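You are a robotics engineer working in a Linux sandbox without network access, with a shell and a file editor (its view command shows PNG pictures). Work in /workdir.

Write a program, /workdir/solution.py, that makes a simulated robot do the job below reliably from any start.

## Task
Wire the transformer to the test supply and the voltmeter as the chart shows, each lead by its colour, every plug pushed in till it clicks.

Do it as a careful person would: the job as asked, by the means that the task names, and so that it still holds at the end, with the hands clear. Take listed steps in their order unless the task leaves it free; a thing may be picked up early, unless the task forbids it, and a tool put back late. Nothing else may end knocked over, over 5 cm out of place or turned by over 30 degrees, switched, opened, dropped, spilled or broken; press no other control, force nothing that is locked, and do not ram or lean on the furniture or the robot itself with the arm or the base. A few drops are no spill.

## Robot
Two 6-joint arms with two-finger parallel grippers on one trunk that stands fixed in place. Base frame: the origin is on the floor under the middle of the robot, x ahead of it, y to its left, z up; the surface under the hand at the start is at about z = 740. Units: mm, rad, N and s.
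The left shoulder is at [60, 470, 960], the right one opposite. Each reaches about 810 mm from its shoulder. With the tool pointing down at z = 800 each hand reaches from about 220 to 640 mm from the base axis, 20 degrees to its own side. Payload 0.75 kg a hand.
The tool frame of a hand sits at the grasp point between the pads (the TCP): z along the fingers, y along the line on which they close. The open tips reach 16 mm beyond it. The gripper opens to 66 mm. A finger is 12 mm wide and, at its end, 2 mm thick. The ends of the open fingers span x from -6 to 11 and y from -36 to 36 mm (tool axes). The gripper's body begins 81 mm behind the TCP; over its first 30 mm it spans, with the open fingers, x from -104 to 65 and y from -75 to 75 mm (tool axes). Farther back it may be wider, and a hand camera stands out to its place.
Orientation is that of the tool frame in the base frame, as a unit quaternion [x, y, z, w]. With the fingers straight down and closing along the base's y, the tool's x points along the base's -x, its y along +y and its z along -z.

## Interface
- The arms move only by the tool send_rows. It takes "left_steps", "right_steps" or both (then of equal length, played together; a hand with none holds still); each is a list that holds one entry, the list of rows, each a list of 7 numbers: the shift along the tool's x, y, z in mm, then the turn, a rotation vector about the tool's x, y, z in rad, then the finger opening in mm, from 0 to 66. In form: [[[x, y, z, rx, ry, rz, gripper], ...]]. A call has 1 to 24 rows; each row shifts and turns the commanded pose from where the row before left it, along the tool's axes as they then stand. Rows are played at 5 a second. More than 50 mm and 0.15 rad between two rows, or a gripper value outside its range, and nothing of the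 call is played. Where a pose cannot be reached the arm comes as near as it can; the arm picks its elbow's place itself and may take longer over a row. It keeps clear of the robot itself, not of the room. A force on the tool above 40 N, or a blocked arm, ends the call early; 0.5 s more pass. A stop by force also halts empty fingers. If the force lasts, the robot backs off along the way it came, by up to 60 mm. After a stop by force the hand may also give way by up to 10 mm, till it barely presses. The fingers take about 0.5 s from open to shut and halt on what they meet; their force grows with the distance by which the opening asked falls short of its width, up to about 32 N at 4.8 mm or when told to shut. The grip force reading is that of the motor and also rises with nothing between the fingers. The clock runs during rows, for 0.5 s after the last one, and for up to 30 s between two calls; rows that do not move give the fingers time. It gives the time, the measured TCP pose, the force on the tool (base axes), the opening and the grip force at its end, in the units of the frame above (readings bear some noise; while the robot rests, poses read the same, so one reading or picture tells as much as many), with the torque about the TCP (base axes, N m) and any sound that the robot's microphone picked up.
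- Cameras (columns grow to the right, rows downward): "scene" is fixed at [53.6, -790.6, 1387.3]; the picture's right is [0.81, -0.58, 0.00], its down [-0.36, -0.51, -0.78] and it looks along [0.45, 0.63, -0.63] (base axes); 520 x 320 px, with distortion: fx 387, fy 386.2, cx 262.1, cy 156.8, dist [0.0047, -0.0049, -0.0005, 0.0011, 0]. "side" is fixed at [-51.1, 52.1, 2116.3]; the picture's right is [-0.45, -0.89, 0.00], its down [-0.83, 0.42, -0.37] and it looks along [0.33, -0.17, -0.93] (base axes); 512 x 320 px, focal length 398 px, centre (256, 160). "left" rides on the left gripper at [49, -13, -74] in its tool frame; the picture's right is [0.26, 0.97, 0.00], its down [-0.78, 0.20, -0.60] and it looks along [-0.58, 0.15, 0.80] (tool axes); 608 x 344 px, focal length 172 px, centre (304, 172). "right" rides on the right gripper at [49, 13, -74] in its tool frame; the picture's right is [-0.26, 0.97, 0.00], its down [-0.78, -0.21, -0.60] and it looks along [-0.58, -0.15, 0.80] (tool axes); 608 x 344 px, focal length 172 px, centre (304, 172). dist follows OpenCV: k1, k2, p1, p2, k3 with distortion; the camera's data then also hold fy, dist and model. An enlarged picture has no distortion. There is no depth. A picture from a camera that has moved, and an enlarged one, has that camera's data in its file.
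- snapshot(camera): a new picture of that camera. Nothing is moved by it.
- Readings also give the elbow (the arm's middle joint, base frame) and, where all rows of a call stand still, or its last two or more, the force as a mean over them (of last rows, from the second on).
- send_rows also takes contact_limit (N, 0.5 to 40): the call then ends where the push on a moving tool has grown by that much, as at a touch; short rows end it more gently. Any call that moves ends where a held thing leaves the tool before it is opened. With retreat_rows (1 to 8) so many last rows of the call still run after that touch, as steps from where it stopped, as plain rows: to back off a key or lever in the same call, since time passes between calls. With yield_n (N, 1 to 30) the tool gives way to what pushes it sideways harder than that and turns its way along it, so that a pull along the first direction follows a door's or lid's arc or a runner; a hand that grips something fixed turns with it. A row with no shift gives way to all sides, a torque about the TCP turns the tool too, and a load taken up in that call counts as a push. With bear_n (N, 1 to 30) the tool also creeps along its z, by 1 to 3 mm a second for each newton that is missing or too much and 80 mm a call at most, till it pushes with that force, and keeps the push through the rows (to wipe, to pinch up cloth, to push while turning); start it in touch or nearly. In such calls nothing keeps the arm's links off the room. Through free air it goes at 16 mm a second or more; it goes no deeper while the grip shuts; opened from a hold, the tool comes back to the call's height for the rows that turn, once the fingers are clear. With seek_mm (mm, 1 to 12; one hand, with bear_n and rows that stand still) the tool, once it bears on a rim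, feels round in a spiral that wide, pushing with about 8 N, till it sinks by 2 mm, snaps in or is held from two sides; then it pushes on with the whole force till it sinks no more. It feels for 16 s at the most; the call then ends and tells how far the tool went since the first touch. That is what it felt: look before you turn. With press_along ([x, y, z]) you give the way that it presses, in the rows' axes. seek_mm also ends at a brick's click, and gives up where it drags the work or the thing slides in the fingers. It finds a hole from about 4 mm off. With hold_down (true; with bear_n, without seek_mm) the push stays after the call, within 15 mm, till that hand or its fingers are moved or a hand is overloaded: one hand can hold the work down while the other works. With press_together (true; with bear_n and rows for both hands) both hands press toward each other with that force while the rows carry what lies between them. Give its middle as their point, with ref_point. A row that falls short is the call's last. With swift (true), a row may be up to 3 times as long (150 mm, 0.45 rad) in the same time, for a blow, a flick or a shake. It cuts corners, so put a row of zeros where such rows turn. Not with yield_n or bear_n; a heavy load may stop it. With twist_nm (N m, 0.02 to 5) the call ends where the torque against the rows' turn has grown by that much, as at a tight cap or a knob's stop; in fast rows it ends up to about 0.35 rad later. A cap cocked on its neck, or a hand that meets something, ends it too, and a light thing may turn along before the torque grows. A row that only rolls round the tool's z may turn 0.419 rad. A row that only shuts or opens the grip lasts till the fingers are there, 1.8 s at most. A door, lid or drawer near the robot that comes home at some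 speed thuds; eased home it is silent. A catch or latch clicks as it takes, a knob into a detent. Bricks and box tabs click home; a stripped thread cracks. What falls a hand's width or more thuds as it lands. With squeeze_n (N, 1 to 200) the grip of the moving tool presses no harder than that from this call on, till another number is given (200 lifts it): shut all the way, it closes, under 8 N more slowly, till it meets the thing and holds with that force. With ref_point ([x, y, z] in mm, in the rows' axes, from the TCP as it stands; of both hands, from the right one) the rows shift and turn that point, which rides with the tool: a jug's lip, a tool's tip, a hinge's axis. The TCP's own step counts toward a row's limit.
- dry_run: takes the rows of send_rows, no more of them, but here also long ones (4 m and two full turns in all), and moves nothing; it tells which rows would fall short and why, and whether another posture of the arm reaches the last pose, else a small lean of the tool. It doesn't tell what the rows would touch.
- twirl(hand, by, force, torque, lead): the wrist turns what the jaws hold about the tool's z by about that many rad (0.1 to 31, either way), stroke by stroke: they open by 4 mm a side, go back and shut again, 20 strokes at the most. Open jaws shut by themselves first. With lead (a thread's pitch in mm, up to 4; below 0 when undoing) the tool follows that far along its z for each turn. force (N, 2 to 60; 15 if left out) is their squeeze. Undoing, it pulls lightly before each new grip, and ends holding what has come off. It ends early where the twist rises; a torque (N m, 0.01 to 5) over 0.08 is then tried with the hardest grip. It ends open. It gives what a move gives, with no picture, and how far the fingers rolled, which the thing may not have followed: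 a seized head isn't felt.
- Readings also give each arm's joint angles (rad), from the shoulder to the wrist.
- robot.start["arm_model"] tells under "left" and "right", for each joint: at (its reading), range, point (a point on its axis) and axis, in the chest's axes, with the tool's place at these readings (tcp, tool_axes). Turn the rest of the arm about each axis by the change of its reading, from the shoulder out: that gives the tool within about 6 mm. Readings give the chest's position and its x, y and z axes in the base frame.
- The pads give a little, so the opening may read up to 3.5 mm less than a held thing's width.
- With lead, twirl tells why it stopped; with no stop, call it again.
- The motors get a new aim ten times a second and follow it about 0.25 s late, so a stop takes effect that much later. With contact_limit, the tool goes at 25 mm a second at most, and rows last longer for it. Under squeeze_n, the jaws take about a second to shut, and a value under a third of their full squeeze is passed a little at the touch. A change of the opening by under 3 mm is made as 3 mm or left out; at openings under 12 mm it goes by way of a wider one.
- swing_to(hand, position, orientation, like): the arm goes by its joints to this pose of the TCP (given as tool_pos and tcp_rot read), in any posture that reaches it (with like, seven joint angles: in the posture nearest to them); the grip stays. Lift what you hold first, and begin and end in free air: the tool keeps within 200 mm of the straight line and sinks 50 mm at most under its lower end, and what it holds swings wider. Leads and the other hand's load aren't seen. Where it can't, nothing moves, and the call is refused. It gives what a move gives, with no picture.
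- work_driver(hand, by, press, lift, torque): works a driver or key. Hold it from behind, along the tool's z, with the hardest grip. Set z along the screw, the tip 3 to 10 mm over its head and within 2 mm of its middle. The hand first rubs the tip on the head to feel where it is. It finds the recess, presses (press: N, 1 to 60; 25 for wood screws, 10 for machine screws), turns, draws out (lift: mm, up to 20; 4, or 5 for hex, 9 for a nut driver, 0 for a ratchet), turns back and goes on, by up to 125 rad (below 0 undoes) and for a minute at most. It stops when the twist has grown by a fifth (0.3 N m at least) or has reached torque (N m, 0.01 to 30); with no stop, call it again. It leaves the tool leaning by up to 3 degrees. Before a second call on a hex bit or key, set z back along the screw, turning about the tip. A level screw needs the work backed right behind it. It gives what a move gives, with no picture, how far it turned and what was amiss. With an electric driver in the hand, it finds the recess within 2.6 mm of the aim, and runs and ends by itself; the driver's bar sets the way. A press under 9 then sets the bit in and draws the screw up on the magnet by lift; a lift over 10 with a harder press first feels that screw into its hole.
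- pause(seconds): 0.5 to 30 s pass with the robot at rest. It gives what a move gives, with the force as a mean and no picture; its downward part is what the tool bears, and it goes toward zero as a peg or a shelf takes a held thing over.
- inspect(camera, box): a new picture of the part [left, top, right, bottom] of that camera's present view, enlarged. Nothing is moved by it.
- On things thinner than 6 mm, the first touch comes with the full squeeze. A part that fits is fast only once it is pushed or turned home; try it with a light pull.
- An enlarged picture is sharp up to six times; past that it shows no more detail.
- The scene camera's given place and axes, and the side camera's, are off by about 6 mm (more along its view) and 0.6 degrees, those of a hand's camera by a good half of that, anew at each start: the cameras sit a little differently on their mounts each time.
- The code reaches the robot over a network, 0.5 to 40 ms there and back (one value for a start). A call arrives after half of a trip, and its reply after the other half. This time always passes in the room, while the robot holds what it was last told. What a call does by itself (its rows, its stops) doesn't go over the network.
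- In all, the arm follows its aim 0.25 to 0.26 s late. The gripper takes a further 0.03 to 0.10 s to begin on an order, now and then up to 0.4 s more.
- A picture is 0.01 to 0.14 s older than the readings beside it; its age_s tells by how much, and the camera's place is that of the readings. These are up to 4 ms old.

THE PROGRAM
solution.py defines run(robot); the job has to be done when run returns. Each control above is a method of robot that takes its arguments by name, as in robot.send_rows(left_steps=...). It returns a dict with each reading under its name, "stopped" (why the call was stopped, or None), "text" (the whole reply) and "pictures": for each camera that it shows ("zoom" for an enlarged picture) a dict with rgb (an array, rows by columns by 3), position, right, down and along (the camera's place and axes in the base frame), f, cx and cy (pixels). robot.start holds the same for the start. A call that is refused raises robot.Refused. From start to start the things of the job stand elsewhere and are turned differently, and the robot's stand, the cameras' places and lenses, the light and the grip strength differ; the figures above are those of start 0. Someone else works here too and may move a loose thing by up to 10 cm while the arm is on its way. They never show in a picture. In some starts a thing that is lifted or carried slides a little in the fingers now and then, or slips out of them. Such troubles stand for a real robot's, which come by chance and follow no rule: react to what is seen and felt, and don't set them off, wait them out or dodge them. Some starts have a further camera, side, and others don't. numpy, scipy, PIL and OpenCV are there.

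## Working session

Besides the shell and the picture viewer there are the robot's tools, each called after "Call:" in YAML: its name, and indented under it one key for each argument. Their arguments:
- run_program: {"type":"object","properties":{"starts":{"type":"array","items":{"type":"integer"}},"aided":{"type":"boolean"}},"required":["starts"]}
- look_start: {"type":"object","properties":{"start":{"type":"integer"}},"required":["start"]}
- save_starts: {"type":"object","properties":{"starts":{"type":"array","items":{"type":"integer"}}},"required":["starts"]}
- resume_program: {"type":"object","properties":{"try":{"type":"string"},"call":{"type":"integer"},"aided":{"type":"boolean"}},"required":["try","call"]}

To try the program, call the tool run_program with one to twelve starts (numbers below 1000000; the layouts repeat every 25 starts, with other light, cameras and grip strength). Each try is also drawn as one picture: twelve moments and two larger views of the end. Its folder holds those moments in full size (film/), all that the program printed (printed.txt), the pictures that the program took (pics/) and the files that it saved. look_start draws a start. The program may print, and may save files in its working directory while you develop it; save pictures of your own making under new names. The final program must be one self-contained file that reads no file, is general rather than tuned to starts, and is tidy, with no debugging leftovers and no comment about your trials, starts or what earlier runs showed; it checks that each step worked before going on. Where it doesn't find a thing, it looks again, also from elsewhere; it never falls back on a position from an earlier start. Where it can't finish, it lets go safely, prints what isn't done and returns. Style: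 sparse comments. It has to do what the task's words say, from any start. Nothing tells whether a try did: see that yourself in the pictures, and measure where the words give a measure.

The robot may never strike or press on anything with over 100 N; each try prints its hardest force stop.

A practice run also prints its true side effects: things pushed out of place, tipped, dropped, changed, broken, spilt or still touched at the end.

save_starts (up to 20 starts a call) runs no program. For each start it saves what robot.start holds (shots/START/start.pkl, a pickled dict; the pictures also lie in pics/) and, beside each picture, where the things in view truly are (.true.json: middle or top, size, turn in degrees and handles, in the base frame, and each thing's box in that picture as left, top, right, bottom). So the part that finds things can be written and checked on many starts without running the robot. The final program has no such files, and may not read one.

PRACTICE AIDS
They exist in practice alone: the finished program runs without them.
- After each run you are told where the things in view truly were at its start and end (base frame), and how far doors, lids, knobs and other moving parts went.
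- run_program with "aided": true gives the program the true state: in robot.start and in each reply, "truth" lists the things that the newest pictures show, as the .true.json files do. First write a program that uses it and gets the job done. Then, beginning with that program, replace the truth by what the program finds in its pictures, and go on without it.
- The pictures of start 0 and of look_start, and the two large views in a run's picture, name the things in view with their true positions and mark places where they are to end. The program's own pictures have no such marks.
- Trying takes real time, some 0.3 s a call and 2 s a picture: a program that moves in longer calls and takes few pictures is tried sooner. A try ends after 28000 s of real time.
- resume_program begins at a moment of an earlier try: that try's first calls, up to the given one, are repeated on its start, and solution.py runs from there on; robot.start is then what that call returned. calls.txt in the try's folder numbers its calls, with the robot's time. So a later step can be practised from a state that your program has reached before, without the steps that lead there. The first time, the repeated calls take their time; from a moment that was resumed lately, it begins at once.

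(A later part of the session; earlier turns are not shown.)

```bash
cd /workdir/dev; ls -la . src; cat src/s1_geom.py src/s2_view.py
```

```text
.:
total 7616
drwxr-xr-x 3 agent agent    4096 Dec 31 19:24 .
drwxr-xr-x 8 agent agent    4096 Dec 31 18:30 ..
-rw-r--r-- 1 agent agent    1086 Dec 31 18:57 G.pkl
-rw-r--r-- 1 agent agent    1014 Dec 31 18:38 a1.py
-rw-r--r-- 1 agent agent    1093 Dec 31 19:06 a10.py
-rw-r--r-- 1 agent agent    1819 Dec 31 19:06 a11.py
-rw-r--r-- 1 agent agent    1332 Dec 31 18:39 a2.py
-rw-r--r-- 1 agent agent    1253 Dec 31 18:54 a3.py
-rw-r--r-- 1 agent agent    1748 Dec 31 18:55 a4.py
-rw-r--r-- 1 agent agent     733 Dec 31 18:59 a5.py
-rw-r--r-- 1 agent agent    2543 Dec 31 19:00 a6.py
-rw-r--r-- 1 agent agent    1253 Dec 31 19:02 a7.py
-rw-r--r-- 1 agent agent     667 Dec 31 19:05 a8.py
-rw-r--r-- 1 agent agent    1119 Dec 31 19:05 a9.py
-rw-r--r-- 1 agent agent     916 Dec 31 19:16 b1.py
-rw-r--r-- 1 agent agent     933 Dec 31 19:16 b2.py
-rw-r--r-- 1 agent agent     899 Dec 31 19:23 b3.py
-rw-r--r-- 1 agent agent     325 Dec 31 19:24 b4.py
-rw-r--r-- 1 agent agent    3556 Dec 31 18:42 base.py
-rwxr-xr-x 1 agent agent     138 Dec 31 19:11 build.sh
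-rw-r--r-- 1 agent agent     931 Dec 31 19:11 devlib.py
-rw-r--r-- 1 agent agent    1214 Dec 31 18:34 exp1.py
-rw-r--r-- 1 agent agent    2058 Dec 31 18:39 exp2.py
-rw-r--r-- 1 agent agent    1861 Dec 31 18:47 exp3.py
-rw-r--r-- 1 agent agent    2543 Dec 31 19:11 exp4.py
-rw-r--r-- 1 agent agent     934 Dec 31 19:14 exp5.py
-rw-r--r-- 1 agent agent    5940 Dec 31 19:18 exp6.py
-rw-r--r-- 1 agent agent    2422 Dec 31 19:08 f1.py
-rw-r--r-- 1 agent agent 7648690 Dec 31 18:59 fits.pkl
-rw-r--r-- 1 agent agent     539 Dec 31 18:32 g.py
-rw-r--r-- 1 agent agent     744 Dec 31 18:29 mont.py
-rw-r--r-- 1 agent agent    1232 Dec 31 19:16 off.py
-rw-r--r-- 1 agent agent    1031 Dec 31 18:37 plot.py
drwxr-xr-x 2 agent agent    4096 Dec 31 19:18 src
-rw-r--r-- 1 agent agent    7759 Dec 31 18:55 vis0.py

src:
total 60
drwxr-xr-x 2 agent agent  4096 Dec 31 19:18 .
drwxr-xr-x 3 agent agent  4096 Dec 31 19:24 ..
-rw-r--r-- 1 agent agent  2156 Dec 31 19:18 s1_geom.py
-rw-r--r-- 1 agent agent 11314 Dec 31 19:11 s2_view.py
-rw-r--r-- 1 agent agent  9332 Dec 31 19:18 s3_plug.py
-rw-r--r-- 1 agent agent 12894 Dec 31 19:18 s4_arm.py
-rw-r--r-- 1 agent agent  5072 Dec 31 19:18 s5_plan.py
"""Wire the transformer to the test supply and the voltmeter.

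Work is done in the bench frame: the origin lies on the table under the middle of the
transformer's panel, x runs into the panels, y to the left, z up.
"""
import cv2
import numpy as np
from scipy.ndimage import gaussian_filter1d
from scipy.spatial.transform import Rotation

CHART = {
    'brown': ('supply L', 'primary 230 V'),
    'blue': ('supply N', 'primary 0'),
    'green': ('supply earth', 'transformer earth'),
    'black': ('voltmeter COM', 'secondary 0'),
    'red': ('voltmeter V', 'secondary 24 V'),
}

# Instrument fronts: socket -> (instrument, y)
SOCKETS = {
    'supply L': ('supply', 255.8), 'supply N': ('supply', 217.8), 'supply earth': ('supply', 179.9),
    'transformer earth': ('transformer', 95.), 'primary 0': ('transformer', 59.),
    'primary 230 V': ('transformer', 23.), 'secondary 0': ('transformer', -23.),
    'secondary 12 V': ('transformer', -59.), 'secondary 24 V': ('transformer', -95.),
    'voltmeter COM': ('voltmeter', -182.), 'voltmeter V': ('voltmeter', -222.),
}
SOCKET_Z = 46.
TABLE_Z = 740.

# Plug, along its axis from the front of its body
PIN, BODY, CONE, FLAT = 13.2, 30., 9.3, 6.47

X, Y, Z = np.eye(3)
rng = np.random.default_rng(0)


def rx(a):
    c, s = np.cos(a), np.sin(a)
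    return np.array([[1, 0, 0], [0, c, -s], [0, s, c]])


def ry(a):
    c, s = np.cos(a), np.sin(a)
    return np.array([[c, 0, s], [0, 1, 0], [-s, 0, c]])


def rz(a):
    c, s = np.cos(a), np.sin(a)
    return np.array([[c, -s, 0], [s, c, 0], [0, 0, 1]])


def rot(v):
    return Rotation.from_rotvec(v).as_matrix()


def rotvec(R):
    return Rotation.from_matrix(R).as_rotvec()


def norm(v):
    return np.linalg.norm(v, axis=-1)


def unit(v):
    return v / (norm(v)[..., None] + 1e-12)


def ramp(x, lo, hi):
    return np.clip((x - lo) / (hi - lo), 0, 1)


def wrap(a):
    return (a + np.pi) % (2 * np.pi) - np.pi


def hand_axes(tilt, yaw=0., roll=0.):
    """Fingers down and leaning forward by tilt, the camera in front (degrees)."""
    tilt, yaw, roll = np.radians([tilt, yaw, roll])
    return rz(yaw) @ rx(roll) @ ry(np.pi - tilt) @ rz(np.pi)


# ---------------------------------------------------------------- pictures

# A finger in tool axes, y counted outward from its pad
FINGER_TIP = np.array([[8.5, 0, 16], [8.5, 2.7, 16], [-1, 0, 16], [-1, 2.7, 16],
                       [20, 0, -38], [20, 24, -38], [-20, 0, -38], [-20, 24, -38]])
FINGER_ROOT = np.array([[x, y, z] for x, z in ((21, -38), (31, -49), (29, -60), (22, -70),
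                                               (-24, -58), (-20, -38)) for y in (0, 26)])


def finger(points, gap, side):
    return (points + [0, gap / 2, 0]) * [1, side, 1]


def sample(image, uv):
    shape = uv.shape[:-1]
    uv = uv.reshape(-1, shape[-1], 2).astype(np.float32)
    out = cv2.remap(image, uv, None, cv2.INTER_LINEAR, borderMode=cv2.BORDER_REPLICATE)
    return out.reshape(shape + image.shape[2:])


class View:
    """A hand camera's picture; t and R place the camera (right, down, along)."""

    def __init__(self, picture, t, R):
        self.rgb = picture['rgb'].astype(np.float32)
        self.gray = self.rgb.mean(2)
        self.f = picture['f']
        self.c = np.array([picture['cx'], picture['cy']]) - .5
        self.t, self.R = t, R
        self.mask = np.zeros(self.gray.shape, np.uint8)
        self.mask[2:-2, 2:-2] = 1

    def project(self, P, t=None, R=None):
        t, R = (self.t, self.R) if t is None else (t, R)
        d = (P - t[..., None, :]) @ R
        return self.c + self.f * d[..., :2] / np.maximum(d[..., 2:], 1)

    def ray(self, uv):
        return unit(self.R @ np.r_[(uv - self.c) / self.f, 1])

    def move(self, x):
        self.t, self.R = self.t + x[3:], rot(x[:3]) @ self.R

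    def hide(self, P, margin=0.):
        """Mask out the convex hull of these points."""
        if ((P - self.t) @ self.R[:, 2]).min() < 3:
            return
        hull = cv2.convexHull(np.clip(self.project(P), -1e4, 1e4).round().astype(np.int32))
        cv2.fillConvexPoly(self.mask, hull, 0)
        cv2.polylines(self.mask, [hull], True, 0, max(1, int(2 * margin * self.f)))

    def shows(self, uv):
        rows, cols = self.mask.shape
        return self.mask[np.clip(uv[..., 1], 0, rows - 1).astype(int),
                         np.clip(uv[..., 0], 0, cols - 1).astype(int)] > 0


def image_normals(view, P, T, N):
    """Pixels of edge points P with tangents T, their normals towards N, and px/mm across."""
    uv = view.project(P)
    n = unit(view.project(P + .1 * T) - uv)[:, ::-1] * [1, -1]
    scale = 10 * (n * (view.project(P + .1 * N) - uv)).sum(1)
    return uv, n * np.where(scale < 0, -1, 1)[:, None], abs(scale)


def profiles(image, uv, n, reach):
    at = np.arange(-reach - 6, reach + 6.1, .5)
    line = uv[:, None] + at[:, None] * n[:, None]
    along = (n[:, ::-1] * [1, -1])[:, None]
    return at, sum(sample(image, line + k * along) for k in (-1, 0, 1)) / 3


def peaks(at, response, reach):
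    """Place and height of the best peak near the middle of each profile."""
    i = np.arange(len(response))
    j = (response * np.exp(-.5 * (at / reach) ** 2))[:, 12:-12].argmax(1) + 12
    for _ in range(2):
        j = j + (response[i, j + 1] > response[i, j]) - (response[i, j - 1] > response[i, j])
    a, b, c = response[i, j - 1], response[i, j], response[i, j + 1]
    return at[j] + .5 * np.clip(.5 * (a - c) / np.minimum(a - 2 * b + c, -1e-6), -1, 1), b


def search(score, cov, rounds, first=1200):
    """Cross-entropy search for the best score(samples, round) under a Gaussian prior."""
    mean, spread, prior = np.zeros(len(cov)), cov, np.linalg.inv(cov)
    for k in range(rounds):
        xs = mean + rng.standard_normal((first if k < 2 else 400, len(cov))) @ np.linalg.cholesky(spread).T
        s = score(xs, k)
        best = np.argsort(.003 * ((xs @ prior) * xs).sum(1) - s)[:35]
        mean, spread = xs[best].mean(0), 1.6 * np.cov(xs[best].T) + .08 * spread
    return mean, s[best].mean()


class Edges:
    """Points on known edges: steps from dark to bright along N, or bright ridges."""

    def __init__(self):
        self.P, self.T, self.N = np.zeros((3, 0, 3))
        self.step, self.weight, self.part = np.zeros(0, bool), np.zeros(0), np.zeros(0, str)

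    def add(self, P, T, N, step, weight, part):
        for name, value in dict(P=P, T=T + 0 * P, N=N + 0 * P, step=[step] * len(P),
                                weight=[weight] * len(P), part=[part] * len(P)).items():
            setattr(self, name, np.concatenate([getattr(self, name), value]))

    def line(self, a, b, N, count, part='', step=True, weight=1.):
        a, b = np.array(a, float), np.array(b, float)
        self.add(a + np.outer((np.arange(count) + .5) / count, b - a), unit(b - a), N, step, weight, part)

    def ring(self, centre, radius, count, part, step=False):
        a = np.arange(count) * 2 * np.pi / count
        N = np.c_[0 * a, np.cos(a), np.sin(a)]
        self.add(centre + radius * N, np.cross(X, N), N, step, 1., part)

    def slide(self, view, reach):
        """Turn the view by the picture shift that lays these edges best on the picture's."""
        uv, n, scale = image_normals(view, self.P, self.T, self.N)
        ok = view.shows(uv)
        if ok.sum() < 30:
            return
        uv, n, s = uv[ok], n[ok], max(1., .4 * np.median(scale[ok]))
        gy, gx = np.gradient(cv2.GaussianBlur(np.log(view.gray + 15), (0, 0), s))
        (gxy, gxx), gyy = np.gradient(gx), np.gradient(gy)[0]
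        at = np.arange(-reach, reach + .1, max(.8 * s, reach / 25))
        shifts = np.stack(np.meshgrid(at, at), -1).reshape(-1, 1, 2)
        slope = (sample(np.dstack([gx, gy]), uv + shifts) * n).sum(-1)
        bend = (sample(np.dstack([gxx, 2 * gxy, gyy]), uv + shifts)
                * np.c_[n[:, 0] ** 2, n[:, 0] * n[:, 1], n[:, 1] ** 2]).sum(-1)
        fit = np.tanh(np.where(self.step[ok], 6 * s * slope, -12 * s * s * bend)).sum(1)
        view.move(np.r_[np.cross(view.ray(uv.mean(0) + shifts[fit.argmax(), 0]), view.ray(uv.mean(0))), 0, 0, 0])

    def fit(self, view, cov, reaches=(6, 5, 4, 3, 2.5, 2)):
        """Move the view onto the edges. Returns the points that fit, those in sight, the information."""
        prior, x = np.linalg.inv(cov), np.zeros(6)
        steps = np.diag([1e-4] * 3 + [1e-2] * 3)
        for reach in reaches:
            uv, n, scale = image_normals(view, self.P, self.T, self.N)
            seen = view.shows(uv)
            if seen.sum() < 12:
                return seen & False, seen, np.zeros((6, 6))
            at, values = profiles(view.gray, uv, n, reach)
            s = 2 * max(1., .3 * np.median(scale[seen]))
            d, height = peaks(at, np.where(self.step[:, None], s * gaussian_filter1d(values, s, order=1),
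                                           -s * s * gaussian_filter1d(values, s, order=2)), reach)
            ok, found = seen & (height > 2) & (abs(d) < reach), uv + d[:, None] * n
            for _ in range(3):
                uv = view.project(self.P)
                r = ((found - uv) * n).sum(1)
                moved = view.project(self.P, view.t + steps[:, 3:], rot(steps[:, :3]) @ view.R)
                J = (((moved - uv) * n).sum(-1) / steps.sum(1)[:, None]).T
                w = 4 * ok * self.weight / (1 + (4 * r / reach) ** 2) ** 2
                H = J.T @ (J * w[:, None])
                dx = np.linalg.solve(H + prior, J.T @ (w * r) - prior @ x)
                x += dx
                view.move(dx)
        return ok & (abs(r) < 1.2), seen, H


def finger_edges(gap):
    e = Edges()
    for side in (-1, 1):
        for a, b, N, count in (((8.73, 3.14, 15), (15.9, 16.93, -19), X, 14),
                               ((-1.18, .13, 15), (-13.27, 3.47, -19), -X, 14),
                               ((5.7, .12, 16.15), (-.8, .1, 16), Z, 8)):
            e.line(*finger(np.array([a, b]), gap, side), N, count)
    return e


def panel_edges():
    e = Edges()
    radius = {'supply': 8.14, 'transformer': 8.82, 'voltmeter': 8.58}
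    for part, y in SOCKETS.values():
        e.ring(np.array([0, y, SOCKET_Z]), radius[part], 36, part, step=part == 'supply')
        e.ring(np.array([-.4, y, SOCKET_Z]), 2.54, 18, part)
    e.line((0, 0, 24), (0, 0, 76), Y, 16, 'transformer', step=False)
    e.line((.84, 110, -.9), (.84, -110, -.9), -Z, 36, 'transformer', weight=.3)
    for y, N in ((-157.8, -Y), (-246.3, Y)):
        e.line((0, y, 75), (0, y, 129), N, 12, 'voltmeter')
    for z, N in ((73.7, Z), (132.4, -Z)):
        e.line((0, -162, z), (0, -244, z), N, 16, 'voltmeter')
    e.line((.63, -160, -.4), (.63, -248, -.4), -Z, 16, 'voltmeter', weight=.3)
    for y, N in ((281.2, -Y), (154.3, Y)):
        e.line((.3, y, 5), (.3, y, 107), N, 16, 'supply', weight=.3)
    for z, N in ((0, Z), (112.8, -Z)):
        e.line((.3, 275, z), (.3, 158, z), N, 18, 'supply', weight=.3)
    return e


def panel_sketch():
    """The fronts' rough colours at 1 px/mm, and where the sketch holds."""
    image, known = np.zeros((165, 580, 3), np.float32), np.zeros((165, 580), np.float32)
    for y0, y1, z0, z1, colour in (
            (285, -260, -14, 0, (130, 145, 115)), (281, 154, 0, 113, (165, 160, 145)),
            (116, -116, 0, 92, (135, 70, 25)), (-152, -252, 0, 135, (35, 38, 33)),
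            (-158, -246, 74, 132, (170, 165, 150)), (275, 160, 96, 106, (110, 108, 100)),
            (78, 8, 72, 83, (165, 130, 100)), (-14, -104, 72, 83, (165, 130, 100)),
            (112, -110, 56, 66, (150, 100, 65)), (-164, -244, 13, 21, (95, 95, 90)),
            (-170, -228, 56, 66, (75, 75, 70))):
        image[150 - z1:150 - z0, 300 - y0:300 - y1] = colour
        known[150 - z1:150 - z0, 300 - y0:300 - y1] = 1
    for _, y in SOCKETS.values():
        cv2.circle(image, (int(300 - y), int(150 - SOCKET_Z)), 8, (45, 48, 45), -1)
    cv2.circle(image, (125, 66), 11, (50, 35, 32), -1)
    return image, known


PANEL = panel_edges()


def match_sketch(view, cov):
    """Move the view so that the fronts' colours lie roughly right. Returns the correlation."""
    def features(rgb):
        log = np.log(rgb + 12).astype(np.float32)
        return np.dstack([log.mean(2), 2.4 * (log[..., 0] - log[..., 1])])

    image, known = panel_sketch()
    sketch, picture = features(image) * known[..., None], features(view.rgb)
    r, c = np.nonzero(known)
    P = np.c_[0 * r, 299.5 - c, 149.5 - r].astype(np.float32)
    seen = np.nonzero(view.shows(view.project(P)))[0]
    if len(seen) < 3000:
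        return 0.
    k = rng.choice(seen, 450, replace=False)
    r, c, P = r[k], c[k], P[k]
    scale = view.f / norm(P - view.t).mean()
    blurs = (8, 7, 5, 4, 4, 3, 3, 2, 2, 2, 1.5, 1.5)

    def score(xs, k):
        a = cv2.GaussianBlur(sketch, (0, 0), blurs[k])[r, c] / cv2.GaussianBlur(known, (0, 0), blurs[k])[r, c, None]
        uv = view.project(P, (view.t + xs[:, 3:]).astype(np.float32), (rot(xs[:, :3]) @ view.R).astype(np.float32))
        b = sample(cv2.GaussianBlur(picture, (0, 0), .7 * blurs[k] * scale), uv)
        w = view.shows(uv)[..., None].astype(np.float32)
        n = w.sum(1, keepdims=True) + 1e-3
        a, b = ((v - (v * w).sum(1, keepdims=True) / n) * w for v in (a, b))
        return ((a * b).sum((1, 2)) / np.sqrt((a * a).sum((1, 2)) * (b * b).sum((1, 2)) + 1e-6)
                * np.minimum(1, n[:, 0, 0] / 330))

    x, value = search(score, cov, len(blurs), 2000)
    view.move(x)
    return value
```

```bash
cd /workdir/dev; cat src/s3_plug.py src/s5_plan.py
```

```text
# ---------------------------------------------------------------- plugs

HUES = {'red': -10, 'brown': -37, 'green': -133, 'blue': 120}


def table_colour(view):
    v, u = np.mgrid[4:view.mask.shape[0]:8, 4:view.mask.shape[1]:8]
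    uv = np.c_[u.ravel(), v.ravel()]
    d = np.c_[(uv - view.c) / view.f, np.ones(len(uv))] @ view.R.T
    P = view.t - d * view.t[2] / np.minimum(d[:, 2:], -1e-3)
    rgb = view.rgb[uv[:, 1], uv[:, 0]]
    ok = (view.shows(uv) & (P[:, 0] > -300) & (P[:, 0] < -3) & (abs(P[:, 1]) < 550)
          & (rgb.min(1) > .65 * rgb.max(1)) & (rgb.max(1) > 60))
    if ok.sum() < 30:
        return np.array([150., 158., 137.])
    level = rgb[ok].mean(1)
    return np.median(rgb[ok] / level[:, None], 0) * np.percentile(level, 60)


def likeness(rgb, colour):
    """How much each pixel, given relative to the table's colour, looks like this lead."""
    top = rgb.max(-1)
    a, b = ((rgb[..., k] - rgb[..., 1]) / (top + .1) for k in (0, 2))
    chroma = np.hypot(a, b)
    if colour == 'black':
        tint = ramp(a + .4 * b, .0, .06)
        return ramp(chroma, .27, .17) * ramp(top - .35 * tint, .62, .3)
    off = np.degrees(wrap(np.arctan2(b, a) - np.radians(HUES[colour])))
    if colour == 'red':
        return ramp(chroma, .12, .28) * ramp(off, -15, -9) * ramp(off, 40, 25)
    if colour == 'brown':
        return ramp(chroma, .12, .25) * ramp(off, 18, 12) * ramp(off, -35, -22)
    return ramp(chroma, .12, .28) * ramp(abs(off), 26, 16)


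class Plug:
    """A plug's pose: p is the middle of the body's front, A's first column the pin's way."""

    def __init__(self, colour, p, A, score=0.):
        self.colour, self.p, self.A, self.score = colour, p, A, score

    @property
    def axis(self):
        return self.A[:, 0]

    @property
    def yaw(self):
        return np.degrees(np.arctan2(self.axis[1], self.axis[0]))

    def at(self, s):
        return self.p + np.multiply.outer(s, self.axis)

    def into(self, p, R):
        return Plug(self.colour, R.T @ (self.p - p), R.T @ self.A, self.score)

    def out_of(self, p, R):
        return Plug(self.colour, R @ self.p + p, R @ self.A, self.score)

    def moved(self, x):
        """Turned and shifted in its own axes, about the middle of the body."""
        A = self.A @ rot(x[:3])
        return Plug(self.colour, self.at(-BODY / 2) + self.A @ x[3:] + BODY / 2 * A[:, 0], A, self.score)

    def hull(self, radius=7.5):
        return np.array([self.p + self.A @ [s, radius * np.cos(a), radius * np.sin(a)]
                         for s in (1, -BODY - CONE) for a in np.arange(8) * np.pi / 4])


def plug_pattern():
    """Points (along, across) on and beside a plug, with weights for its colour."""
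    body = np.linspace(-BODY + 2.5, -2.5, 7)
    groups = (([(s, w) for s in body for w in (-4.7, -1.7, 1.7, 4.7)], .8),
              ([(-BODY - s, 0) for s in (2, 5, 8, 11)], .2),
              ([(s, w) for s in body for w in (-9, 9)], -.5),
              ([(s, w) for s in (2.5, 5) for w in (-4.5, 4.5)], -.3),
              ([(s, 0) for s in (4, 7, 10)], -.1),
              ([(-BODY - s, w) for s in (3, 6) for w in (-6.5, 6.5)], -.2))
    return (np.array([p for points, _ in groups for p in points]),
            np.array([w / len(points) for points, w in groups for _ in points]))


PATTERN, PATTERN_WEIGHT = plug_pattern()
MAP_X, MAP_Y, MAP_STEP = -380., -620., 1.5
MAP_POINTS = np.stack(np.meshgrid(MAP_X + MAP_STEP * np.arange(400), MAP_Y + MAP_STEP * np.arange(827),
                                  [FLAT], indexing='ij'), -1)[:, :, 0].astype(np.float32)


def top_view(view):
    """The picture laid out on the table, in units of the table's colour, and its px/mm there."""
    uv = view.project(MAP_POINTS, view.t.astype(np.float32), view.R.astype(np.float32))
    ray = MAP_POINTS - view.t
    depth = np.maximum(ray @ view.R[:, 2], 1)
    detail = view.f / depth * view.t[2] / norm(ray) * view.shows(uv)
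    return sample(view.rgb, uv) / table_colour(view).astype(np.float32), detail


def lying_plugs(rgb, known, colour, least=.42):
    """Plugs of one colour in a top view, the best first."""
    rows, cols = np.nonzero(known)
    if not len(rows):
        return []
    window = np.s_[rows.min():rows.max() + 1, cols.min():cols.max() + 1]
    like = np.where(known, likeness(rgb, colour), .35)[window].astype(np.float32)
    best, way = np.zeros_like(like), np.zeros_like(like)
    for yaw in np.radians(np.arange(0, 360, 10)):
        kernel = np.zeros((41, 41), np.float32)
        at = ((PATTERN + [BODY / 2, 0]) @ rz(yaw)[:2, :2].T / MAP_STEP + 20).round().astype(int)
        np.add.at(kernel, tuple(at.T), PATTERN_WEIGHT)
        value = cv2.filter2D(like, -1, kernel)
        way[value > best] = yaw
        best = np.maximum(best, value)
    best *= known[window]
    plugs = []
    while best.max() > least and len(plugs) < 5:
        i, j = np.unravel_index(best.argmax(), best.shape)
        A = rz(way[i, j])
        plugs.append(Plug(colour, MAP_POINTS[window][i, j] + BODY / 2 * A[:, 0], A, float(best[i, j])))
        cv2.circle(best, (int(j), int(i)), 7, 0, -1)
        ends = [(int(j + s * A[1, 0]), int(i + s * A[0, 0])) for s in (-16, 12)]
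        cv2.line(best, *ends, 0, 9)
    return plugs


def plug_outline(plug, eye):
    """Edge points in the plug's axes as seen from eye: places, tangents, outward ways, kinds."""
    eye = plug.A.T @ (eye - plug.p)
    a = (np.arange(8) + .5) * np.pi / 4
    corner = FLAT / np.cos(np.pi / 8) * np.c_[0 * a, np.cos(a), np.sin(a)]
    face = np.c_[0 * a, np.cos(a - np.pi / 8), np.sin(a - np.pi / 8)]
    lit = (face @ eye - FLAT) / norm(eye) > .14
    across = unit(np.cross(X, eye))
    e = Edges()
    for k in range(8):
        c, d = corner[k], corner[k - 1]
        if lit[k] != lit[(k + 1) % 8]:
            e.line(c - 1.5 * X, c - (BODY - 3) * X, c, 20, 'rim')
        elif lit[k] and min(unit(eye) @ face[k], unit(eye) @ face[(k + 1) % 8]) > .35:
            e.line(c - 1.5 * X, c - (BODY - 1.5) * X, across, 10, 'facet', weight=.5)
        for s, way, cover in ((0, 1, 2.8), (-BODY, -1, 4.8)):
            if lit[k] != (way * (eye[0] - s) > 0):
                for u in (.2, .4, .6, .8):
                    P = .94 * (d + u * (c - d)) + s * X
                    if abs(P @ across) > cover:
                        e.add(P[None], unit(c - d), way * X, True, 1.5, 'rim')
    for side in (-1, 1):
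        w = side * across
        e.line(3 * X + 1.7 * w, (PIN - 2.5) * X + 1.7 * w, w, 8, 'pin', weight=.5)
    e.line(PIN * X - .5 * across, PIN * X + .5 * across, X, 3, 'pin')
    return e


def fit_plug(view, plug, sigma):
    """The plug's pose that fits the picture, near the given one. sigma: degrees, mm in its axes."""
    sigma = np.r_[np.radians(sigma[:3]), sigma[3:]]
    rgb = view.rgb / table_colour(view).astype(np.float32)
    like = likeness(cv2.GaussianBlur(rgb, (0, 0), .8), plug.colour).astype(np.float32)
    like[view.mask == 0] = .4
    scale = view.f / ((plug.at(-BODY / 2) - view.t) @ view.R[:, 2])

    def score(xs, k):
        axis = rot(xs[:, :3])[:, :, 0] @ plug.A.T
        middle = plug.at(-BODY / 2) + xs[:, 3:] @ plug.A.T
        across = unit(np.cross(axis, view.t - middle))
        P = middle[:, None] + (PATTERN[:, :1] + BODY / 2) * axis[:, None] + PATTERN[:, 1:] * across[:, None]
        return sample(cv2.GaussianBlur(like, (0, 0), scale * max(1., 3 - .5 * k)), view.project(P)) @ PATTERN_WEIGHT

    x, value = search(score, np.diag(sigma ** 2), 7, 800)
    x[0] = 0
    steps = np.diag([1e-4] * 3 + [1e-2] * 3)
    for reach in (2., 1.5, 1., .7, .5, .4):
        reach = max(2., np.round(2 * reach * scale) / 2)
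        now = plug.moved(x)
        e = plug_outline(now, view.t)
        uv, n, _ = image_normals(view, now.p + e.P @ now.A.T, e.T @ now.A.T, e.N @ now.A.T)
        at, values = profiles(np.dstack([rgb, like]), uv, n, reach)
        slope = norm(gaussian_filter1d(values[..., :3], 2, 1, order=1))
        drop = ramp(-gaussian_filter1d(values[..., 3], 4, 1, order=1), 0, .05)
        rim = (e.part == 'rim')[:, None]
        d, height = peaks(at, slope * np.where(rim, .25 + .75 * drop, 1), reach)
        d += peaks(*rebase(at, slope, d), 1.)[0]
        found = uv + d[:, None] * n
        seen = view.shows(uv + 2 * n)
        ok = seen & (height > .012) & (abs(d) < reach)
        for _ in range(3):
            poses = [plug.moved(x + step) for step in np.r_[np.zeros((1, 6)), steps]]
            uvs = np.array([view.project(q.p + e.P @ q.A.T) for q in poses])
            r = ((found - uvs[0]) * n).sum(1)
            J = (((uvs[1:] - uvs[0]) * n).sum(-1) / steps.sum(1)[:, None]).T
            w = ok * e.weight / (1 + (2.5 * r / reach) ** 2) ** 2
            H = J.T @ (J * w[:, None]) + np.diag(sigma ** -2.)
            x += np.linalg.solve(H, J.T @ (w * r) - x / sigma ** 2)
    fitted = plug.moved(x)
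    fitted.score = float(value)
    fitted.fit = (ok & (abs(r) < 1.2))[rim[:, 0]].sum() / max(20, seen[rim[:, 0]].sum())
    fitted.debug = dict(found=found, uv=uvs[0], ok=ok, r=r, n=n, e=e, H=H, x=x, like=like)  # DEV
    return fitted


def rebase(at, response, centre):
    """Short pieces of the profiles round the given places."""
    near = np.arange(-7, 7.1, .5)
    return near, np.array([np.interp(c + near, at, line) for c, line in zip(centre, response)])


# ---------------------------------------------------------------- clearances and grasps

def box_points(x, y, z, spacing=16):
    """Points along the edges of a box."""
    axes = [np.linspace(a, b, int(abs(b - a) / spacing) + 2) for a, b in (x, y, z)]
    P = np.stack(np.meshgrid(*axes), -1).reshape(-1, 3)
    return P[sum(np.isin(P[:, k], ends) * 1 for k, ends in enumerate((x, y, z))) >= 2]


HAND_BODY = np.vstack([box_points((-35, 35), (-75, 75), (-111, -81)),
                       box_points((-110, -40), (-26, 26), (-152, -81)),
                       box_points((35, 68), (-30, 30), (-111, -66)),
                       box_points((-42, 42), (-45, 45), (-240, -111), 30)])
FINGER_BODY = np.vstack([np.linspace(FINGER_TIP[:4], FINGER_TIP[4:], 9).reshape(-1, 3), FINGER_ROOT])
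INSTRUMENTS = np.array([[[0, 154, -9], [160, 282, 114]], [[-15, 160, 68], [0, 190, 99]],
                        [[0, -120, -9], [136, 116, 105]], [[0, -254, -9], [90, -150, 137]],
                        [[150, -330, -9], [400, 330, 520]]], float)
PLATFORM_FRONT, PLATFORM_TOP = 172., 835.


def hand_points(gap):
    return np.vstack([HAND_BODY, finger(FINGER_BODY, gap, 1), finger(FINGER_BODY, gap, -1)])


def box_distance(P, boxes):
    out = np.maximum(boxes[:, None, 0] - P, P - boxes[:, None, 1])
    return (norm(np.maximum(out, 0)) + np.minimum(out.max(-1), 0)).min()


def clearance(arm, q, gap, boxes):
    """How far the hand stays from the boxes, the table and the robot's own stand."""
    p, R = arm.pose(q)
    P = p + hand_points(gap) @ R.T
    base = P - arm.cal[6:9]
    radius = norm(base[:, :2] - arm.shoulder[:2])
    own = min(np.maximum(base[:, 0] - PLATFORM_FRONT, base[:, 2] - PLATFORM_TOP).min(),
              np.maximum(radius - 120, base[:, 2] - 870).min(), (radius - 85).min())
    return min(box_distance(P, boxes), own - 12, P[:len(HAND_BODY), 2].min() - 10)


def strain(q):
    """How awkward a posture is; infinite where it is not to be used."""
    room = np.minimum(q - LOW, HIGH - q)
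    if room.min() < .05 or q[2] < .85 or abs(q[4]) < .16:
        return np.inf
    return 12 * max(0, 1.4 - q[2]) ** 2 + 8 * max(0, .35 - abs(q[4])) + 6 * max(0, .2 - room[3:].min())


def posture(arm, p, R, forward=True):
    """The least awkward posture for a pose. The wrist keeps to one winding, so cords don't twist."""
    options = [q for q in arm.solutions(p, R) if not forward or arm.sign * (q[3] + q[5]) > 0]
    q = min(options, key=lambda q: strain(q) + (0 if forward else abs(q[3])), default=None)
    return q if q is not None and strain(q) < np.inf else None


def stroke(arm, p, R, shift, gap, boxes, margin, forward=True):
    """Postures and cost for coming straight to a pose from p + shift, or None."""
    end = posture(arm, p, R, forward)
    if end is None:
        return None
    qs = [end]
    for u in (.5, 1):
        q = arm.nearest(p + u * shift, R, qs[-1])
        if q is None or strain(q) == np.inf or abs(q - qs[-1]).max() > .7:
            return None
        qs.append(q)
    room = min(clearance(arm, q, gap, boxes) for q in qs[::2])
    if room < margin:
        return None
    return qs[-1], end, max(map(strain, qs)) + .15 * max(0, margin + 8 - room)


OPEN, HOVER, STANDOFF = 26., 45., 40.


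class Grasp:
    """A way to take a lying plug: the hand's tilt, its turn off the plug's axis, the place held."""

    def __init__(self, arm, tilt, skew=0., place=-22., forward=True, roll=0.):
        self.arm, self.tilt, self.skew, self.place, self.forward, self.roll = arm, tilt, skew, place, forward, roll
        self.cost = .04 * abs(skew) + .15 * abs(roll) + .06 * abs(place + 22)

    def pose(self, plug):
        R = hand_axes(self.tilt, plug.yaw + self.skew, self.roll) @ rz(0 if self.forward else np.pi)
        tips = np.vstack([finger(FINGER_TIP[:4], OPEN, side) for side in (-1, 1)])
        height = .6 - (tips @ R[2]).min()
        tip, way = np.array([3.75, 0, 16]), unit(np.array([.07, 0, 1]))
        pad = R @ (tip + way * (FLAT - height - R[2] @ tip) / (R[2] @ way))
        return np.r_[plug.at(self.place)[:2] - pad[:2], height], R

    def held(self):
        """Where the plug should lie in the tool's axes once the fingers have shut on it."""
        plug = Plug('', FLAT * Z, np.eye(3))
        return plug.into(*Grasp(self.arm, self.tilt, 0, self.place, self.forward).pose(plug))


def socket_point(name):
    return np.array([0, SOCKETS[name][1], SOCKET_Z])


def holding(held, front, A):
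    """The tool's pose that puts the held plug's front there with these axes."""
    R = A @ held.A.T
    return front - R @ held.p, R


def insertions(arm, held, socket, boxes):
    """Ways to push the held plug home, the best first: (cost, roll, posture at the stand-off)."""
    found = []
    for roll in np.radians(np.arange(-20, 41, 5)) * -arm.sign:
        way = stroke(arm, *holding(held, socket_point(socket), rx(roll)), -STANDOFF * X, 20, boxes, 4)
        if way:
            found.append((way[2] + 2.5 * roll ** 2 + .5 * abs(roll), roll, way[0]))
    return sorted(found, key=lambda f: f[0])
```

```bash
cd /workdir/dev; cat src/s4_arm.py
```

```text
# ---------------------------------------------------------------- arms

UPPER_ARM, FOREARM, HAND = np.array([59.55, 0, 300]), 300., 199.7
LOW = np.array([-3.054, -1.815, .035, -3.054, -1.833, -3.054])
HIGH = np.array([3.054, 1.222, 3.107, 3.054, 2.199, 3.054])
# A joint's aim leads it by SAG, and by PLAY in the way that it moves.
SAG = np.array([0, -18, -4, 0, 0, 0]) * 1e-3
PLAY = np.array([4, 18, 9, 3, 6, 3]) * 1e-3
# Spread of: joint zeros, the bench's place, the camera's turn and shift on its mount
CAL_SIGMA = np.r_[np.radians([1.5, .7, .7, 3.5, 2, 3.5]), 50, 90, 4, np.radians([.35] * 3), 3, 3, 3]
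POSE_SIGMA = np.r_[np.radians([.12] * 3), .4, .4, .4]


class Arm:
    def __init__(self, robot, side):
        self.robot, self.side = robot, side
        self.sign = 1 if side == 'left' else -1
        start = robot.start
        self.shoulder = np.round(np.array(start['arm_model'][side]['point'][1]) + start['chest position'])
        self.read(start)
        self.way, self.sag = np.zeros(6), SAG.copy()
        self.aim, self.grip = self.q.copy(), 66.
        p, R = self.nominal(self.q)
        picture = start['pictures'][side]
        u, _, vt = np.linalg.svd(np.array([picture['right'], picture['down'], picture['along']]).T)
        self.mount = R.T @ (picture['position'] - p), R.T @ u @ vt
        self.lens = picture['f'], np.array([picture['cx'], picture['cy']])
        self.prior = np.zeros(15)
        self.prior[6:9] = -510, 0, -TABLE_Z
        self.cal, self.cov = self.prior.copy(), np.diag(CAL_SIGMA ** 2)
        self.mount_info, self.mount_seen = np.zeros((6, 6)), np.zeros(6)
        self.sightings = []

    # kinematics

    def nominal(self, q):
        R1 = rz(q[0]) @ ry(q[1])
        R2 = R1 @ ry(q[2])
        R = R2 @ rz(q[3]) @ ry(q[4]) @ rz(q[5])
        return self.shoulder + R1 @ UPPER_ARM + FOREARM * R2[:, 2] + HAND * R[:, 2], R

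    def jacobian(self, q):
        R1 = rz(q[0]) @ ry(q[1])
        R2 = R1 @ ry(q[2])
        R3 = R2 @ rz(q[3])
        elbow = self.shoulder + R1 @ UPPER_ARM
        wrist = elbow + FOREARM * R2[:, 2]
        z = (R3 @ ry(q[4]))[:, 2]
        axes = np.array([Z, R1[:, 1], R1[:, 1], R2[:, 2], R3[:, 1], z])
        points = np.array([self.shoulder, self.shoulder, elbow, wrist, wrist, wrist])
        return np.r_[np.cross(axes, wrist + HAND * z - points).T, axes.T]

    def pose(self, q=None, cal=None):
        """The tool in the bench frame."""
        q, cal = self.q if q is None else q, self.cal if cal is None else cal
        p, R = self.nominal(q + cal[:6])
        return p + cal[6:9], R

    def camera(self, q=None, cal=None):
        cal = self.cal if cal is None else cal
        p, R = self.pose(q, cal)
        return p + R @ (self.mount[0] + cal[12:]), R @ rot(cal[9:12]) @ self.mount[1]

    def solutions(self, p, R):
        """Joint readings, within their ranges or not, that put the tool at this bench pose."""
        w = p - self.cal[6:9] - HAND * R[:, 2] - self.shoulder
        upper, offset = norm(UPPER_ARM), np.arctan2(UPPER_ARM[0], UPPER_ARM[2])
        c = (w @ w - upper ** 2 - FOREARM ** 2) / (2 * upper * FOREARM)
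        if abs(c) > 1:
            return []
        waist, bend = np.arctan2(w[1], w[0]), np.arccos(c)
        lean = np.arctan2(np.hypot(w[0], w[1]), w[2]) - np.arctan2(FOREARM * np.sin(bend), upper + FOREARM * c)
        M = (rz(waist) @ ry(lean + bend)).T @ R
        pitch = np.arccos(np.clip(M[2, 2], -1, 1))
        return [wrap(np.array([waist, lean - offset, bend + offset, np.arctan2(s * M[1, 2], s * M[0, 2]), s * pitch,
                               np.arctan2(s * M[2, 1], -s * M[2, 0])]) - self.cal[:6]) for s in (1, -1)]

    def nearest(self, p, R, like=None):
        like = self.q if like is None else like
        return min(self.solutions(p, R), key=lambda q: abs(q - like).sum(), default=None)

    def with_wrist(self, p, q):
        """These wrist angles, and the first three joints changed to bring the tool to p."""
        q = q.copy()
        for _ in range(5):
            J = self.jacobian(q)[:3, :3]
            q[:3] += np.linalg.solve(J.T @ J + 100 * np.eye(3), J.T @ (p - self.pose(q)[0]))
        return q

    # readings and moves

    def read(self, reply):
        self.reply = reply
        get = lambda key: np.array(reply[f'{self.side}_{key}'])
        q = np.delete(get('joint angles'), 2) * self.mirror()
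        p, R = get('tool_pos'), Rotation.from_quat(get('tcp_rot')).as_matrix()
        weight = np.array([10] * 3 + [1200] * 3)
        p0, R0 = self.nominal(q)
        J = self.jacobian(q) * weight[:, None]
        q = q + np.linalg.solve(J.T @ J + 1e5 * np.eye(6), J.T @ (np.r_[p - p0, rotvec(R @ R0.T)] * weight))
        self.q, self.gap, self.force = q, float(get('finger_gap')), get('force')

    def mirror(self):
        return np.array([-self.sign, 1, 1, -self.sign, 1, -self.sign])

    def play(self, aims, **options):
        """Send these joint aims as rows. Returns False where the arm was stopped."""
        for first in range(0, len(aims), 24):
            part, rows = aims[first:first + 24], []
            p0, R0 = self.nominal(self.aim)
            for aim in part:
                p, R = self.nominal(aim)
                rows.append([*map(float, R0.T @ (p - p0)), *map(float, rotvec(R0.T @ R)), float(self.grip)])
                p0, R0 = p, R
            self.read(self.robot.send_rows(**{self.side + '_steps': [rows]}, **options))
            if self.reply['stopped'] or 'as far as the arm can' in self.reply['text']:
                self.aim, self.way = self.q.copy(), np.zeros(6)
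                return False
            self.aim = part[-1]
        return True

    def follow(self, path, speed=20., **options):
        """Move through these joint readings, leading each joint by its play."""
        path = np.array([self.q, *path])
        poses = [self.nominal(q) for q in path]
        cost = [max(norm(b[0] - a[0]) / speed, norm(rotvec(a[1].T @ b[1])) / .09, abs(dq).max() / .15, 1e-6)
                for a, b, dq in zip(poses, poses[1:], np.diff(path, axis=0))]
        total = np.r_[0, np.cumsum(cost)]
        n = int(np.ceil(total[-1]))
        marks = np.r_[(np.arange(n) + .5) / n, 1] * total[-1] if n > 1 else total[-1:]
        qs = np.array([np.interp(marks, total, column) for column in path.T]).T
        aims, lead, way, last = [], self.aim - self.q, self.way.copy(), self.q.copy()
        for q in qs:
            moves = abs(q - last) > .0012
            turned = moves & (np.sign(q - last) != way)
            way, last = np.where(turned, np.sign(q - last), way), np.where(moves, q, last)
            lead = np.where(turned | (abs(q - self.q) > .15), self.sag + way * PLAY, lead)
            aims.append(np.clip(q + lead, LOW + .004, HIGH - .004))
        self.way = way
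        if not self.play(self.spaced(aims), **options):
            return False
        moved = way * (self.q - qs[max(0, len(qs) - 4)] if len(qs) > 3 else self.q - path[0]) > .012
        if not options and abs(self.aim - self.q).max() < .07:
            self.sag[1:3] += (.4 * moved * (self.aim - self.q - way * PLAY - self.sag))[1:3]
        return True

    def spaced(self, aims):
        out = [self.aim]
        for aim in aims:
            (p0, R0), (p1, R1) = self.nominal(out[-1]), self.nominal(aim)
            n = int(max(norm(p1 - p0) / 45, norm(rotvec(R0.T @ R1)) / .135)) + 1
            out += list(np.linspace(out[-1], aim, n + 1)[1:])
        return out[1:]

    def swing(self, q):
        p, R = self.nominal(q)
        self.read(self.robot.swing_to(
            hand=self.side, position=p.tolist(), orientation=Rotation.from_matrix(R).as_quat().tolist(),
            like=np.insert(q * self.mirror(), 2, 0).tolist()))
        self.aim, self.way = q.copy(), np.zeros(6)

    def path(self, q, via=()):
        """Postures on the way to q, the tool on straight lines through the via points."""
        points = np.array([self.pose()[0], *via, self.pose(q)[0]])
        total = np.r_[0, np.cumsum(norm(np.diff(points, axis=0)) + 1e-3)]
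        shares = np.union1d(np.linspace(0, 1, 17)[1:], total[1:] / total[-1])
        path = [self.with_wrist(np.array([np.interp(u * total[-1], total, c) for c in points.T]),
                                self.q + u * (q - self.q)) for u in shares]
        return path[:-1] + [q]

    def line(self, p, R=None, speed=15., **options):
        """A straight move of the tool."""
        p0, R0 = self.pose()
        turn = np.zeros(3) if R is None else rotvec(R @ R0.T)
        n = int(max(norm(p - p0) / 12, norm(turn) / .08)) + 1
        path = [self.q]
        for u in np.arange(1, n + 1) / n:
            q = self.nearest(p0 + u * (p - p0), rot(u * turn) @ R0, path[-1])
            if q is None:
                return False
            path.append(q)
        return self.follow(path[1:], speed, **options)

    def fingers(self, opening):
        self.grip = opening
        return self.play([self.aim] * 3)

    # pictures and calibration

    def look(self, at=None, width=200):
        """A picture, enlarged round a bench point if one is given."""
        t, R = self.camera()
        if at is None:
            picture = self.robot.snapshot(camera=self.side)['pictures'][self.side]
        else:
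            f, c = self.lens
            d = (at - t) @ R
            half = width / 2 * c / c[0]
            middle = np.clip(c + f * d[:2] / max(d[2], 1), half, 2 * c - half)
            box = [int(round(v)) for v in (*(middle - half), *(middle + half))]
            picture = self.robot.inspect(camera=self.side, box=box)['pictures']['zoom']
        view = View(picture, t, R)
        view.open = view.mask.copy()
        p, R = self.pose()
        for side in (-1, 1):
            for piece in (FINGER_TIP, FINGER_ROOT):
                view.hide(p + finger(piece, self.gap, side) @ R.T, .004 if self.mount_info.any() else .05)
        view.hide(p + np.array([[x, y, -62] for x in (-14, 25) for y in (-150, 150)]) @ R.T)
        return view

    def check_fingers(self, view):
        """Find the camera's place on its mount from the open fingers' edges."""
        edges, pose, mask = finger_edges(self.gap), (view.t, view.R), view.mask
        view.t, view.R, view.mask = *self.mount, view.open
        edges.slide(view, 14)
        ok, seen, H = edges.fit(view, np.diag(CAL_SIGMA[9:] ** 2), (8, 6, 4, 3, 2))
        if ok.sum() > .8 * len(ok):
            x = np.r_[rotvec(view.R @ self.mount[1].T), view.t - self.mount[0]]
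            self.mount_seen, self.mount_info = x, np.linalg.inv(
                np.linalg.inv(H + np.diag(CAL_SIGMA[9:] ** -2.) / 9) + np.diag([1e-6] * 3 + [.1] * 3))
            self.calibrate()
        (view.t, view.R), view.mask = pose, mask

    def camera_slopes(self, q):
        t, R = self.camera(q)
        steps = np.diag(CAL_SIGMA * 1e-3)
        moved = [self.camera(q, self.cal + step) for step in steps]
        turns = rotvec(np.array([m[1] for m in moved]) @ R.T)
        return t, R, (np.c_[turns, np.array([m[0] for m in moved]) - t] / steps.sum(1)[:, None]).T

    def calibrate(self):
        for _ in range(3 if len(self.sightings) < 6 else 1):
            H = np.diag(CAL_SIGMA ** -2.)
            g = H @ (self.prior - self.cal)
            H[9:, 9:] += self.mount_info
            g[9:] += self.mount_info @ (self.mount_seen - self.cal[9:])
            for q, t_seen, R_seen, info in self.sightings:
                t, R, J = self.camera_slopes(q)
                r = np.r_[rotvec(R_seen @ R.T), t_seen - t]
                w = 1 / (1 + r @ info @ r / 25) if len(self.sightings) > 5 else 1
                H += w * J.T @ info @ J
                g += w * J.T @ info @ r
            self.cov = np.linalg.inv(H)
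            self.cal = self.cal + self.cov @ g

    def sight_panels(self, view):
        """Fit the instruments' fronts in the view and learn from it. Returns whether they fit."""
        t, R, J = self.camera_slopes(self.q)
        cov = 2 * J @ self.cov @ J.T + np.diag(4 * POSE_SIGMA ** 2)
        doubt = np.sqrt(np.trace(cov[:3, :3]) + np.trace(cov[3:, 3:]) / (t[0] ** 2 + t[2] ** 2))
        for attempt in range(4 if doubt > .04 else 1):
            view.t, view.R = t, R
            if doubt > .04 and match_sketch(view, cov) < .5:
                continue
            PANEL.slide(view, min(.035, 1.5 * doubt) * view.f)
            ok, seen, H = PANEL.fit(view, cov, (6, 5, 4, 3, 2.5, 2) if doubt > .015 else (4, 3, 2))
            view.fit = ok.sum(), seen.sum(), doubt  # DEV
            if ok.sum() > max(70, (.66 if doubt > .015 else .5) * seen.sum()):
                info = np.linalg.inv(np.linalg.inv(H + np.linalg.inv(cov) / 100) + np.diag(POSE_SIGMA ** 2))
                self.sightings.append((self.q.copy(), view.t, view.R, info))
                self.calibrate()
                return True
        view.t, view.R = t, R
        return False
```

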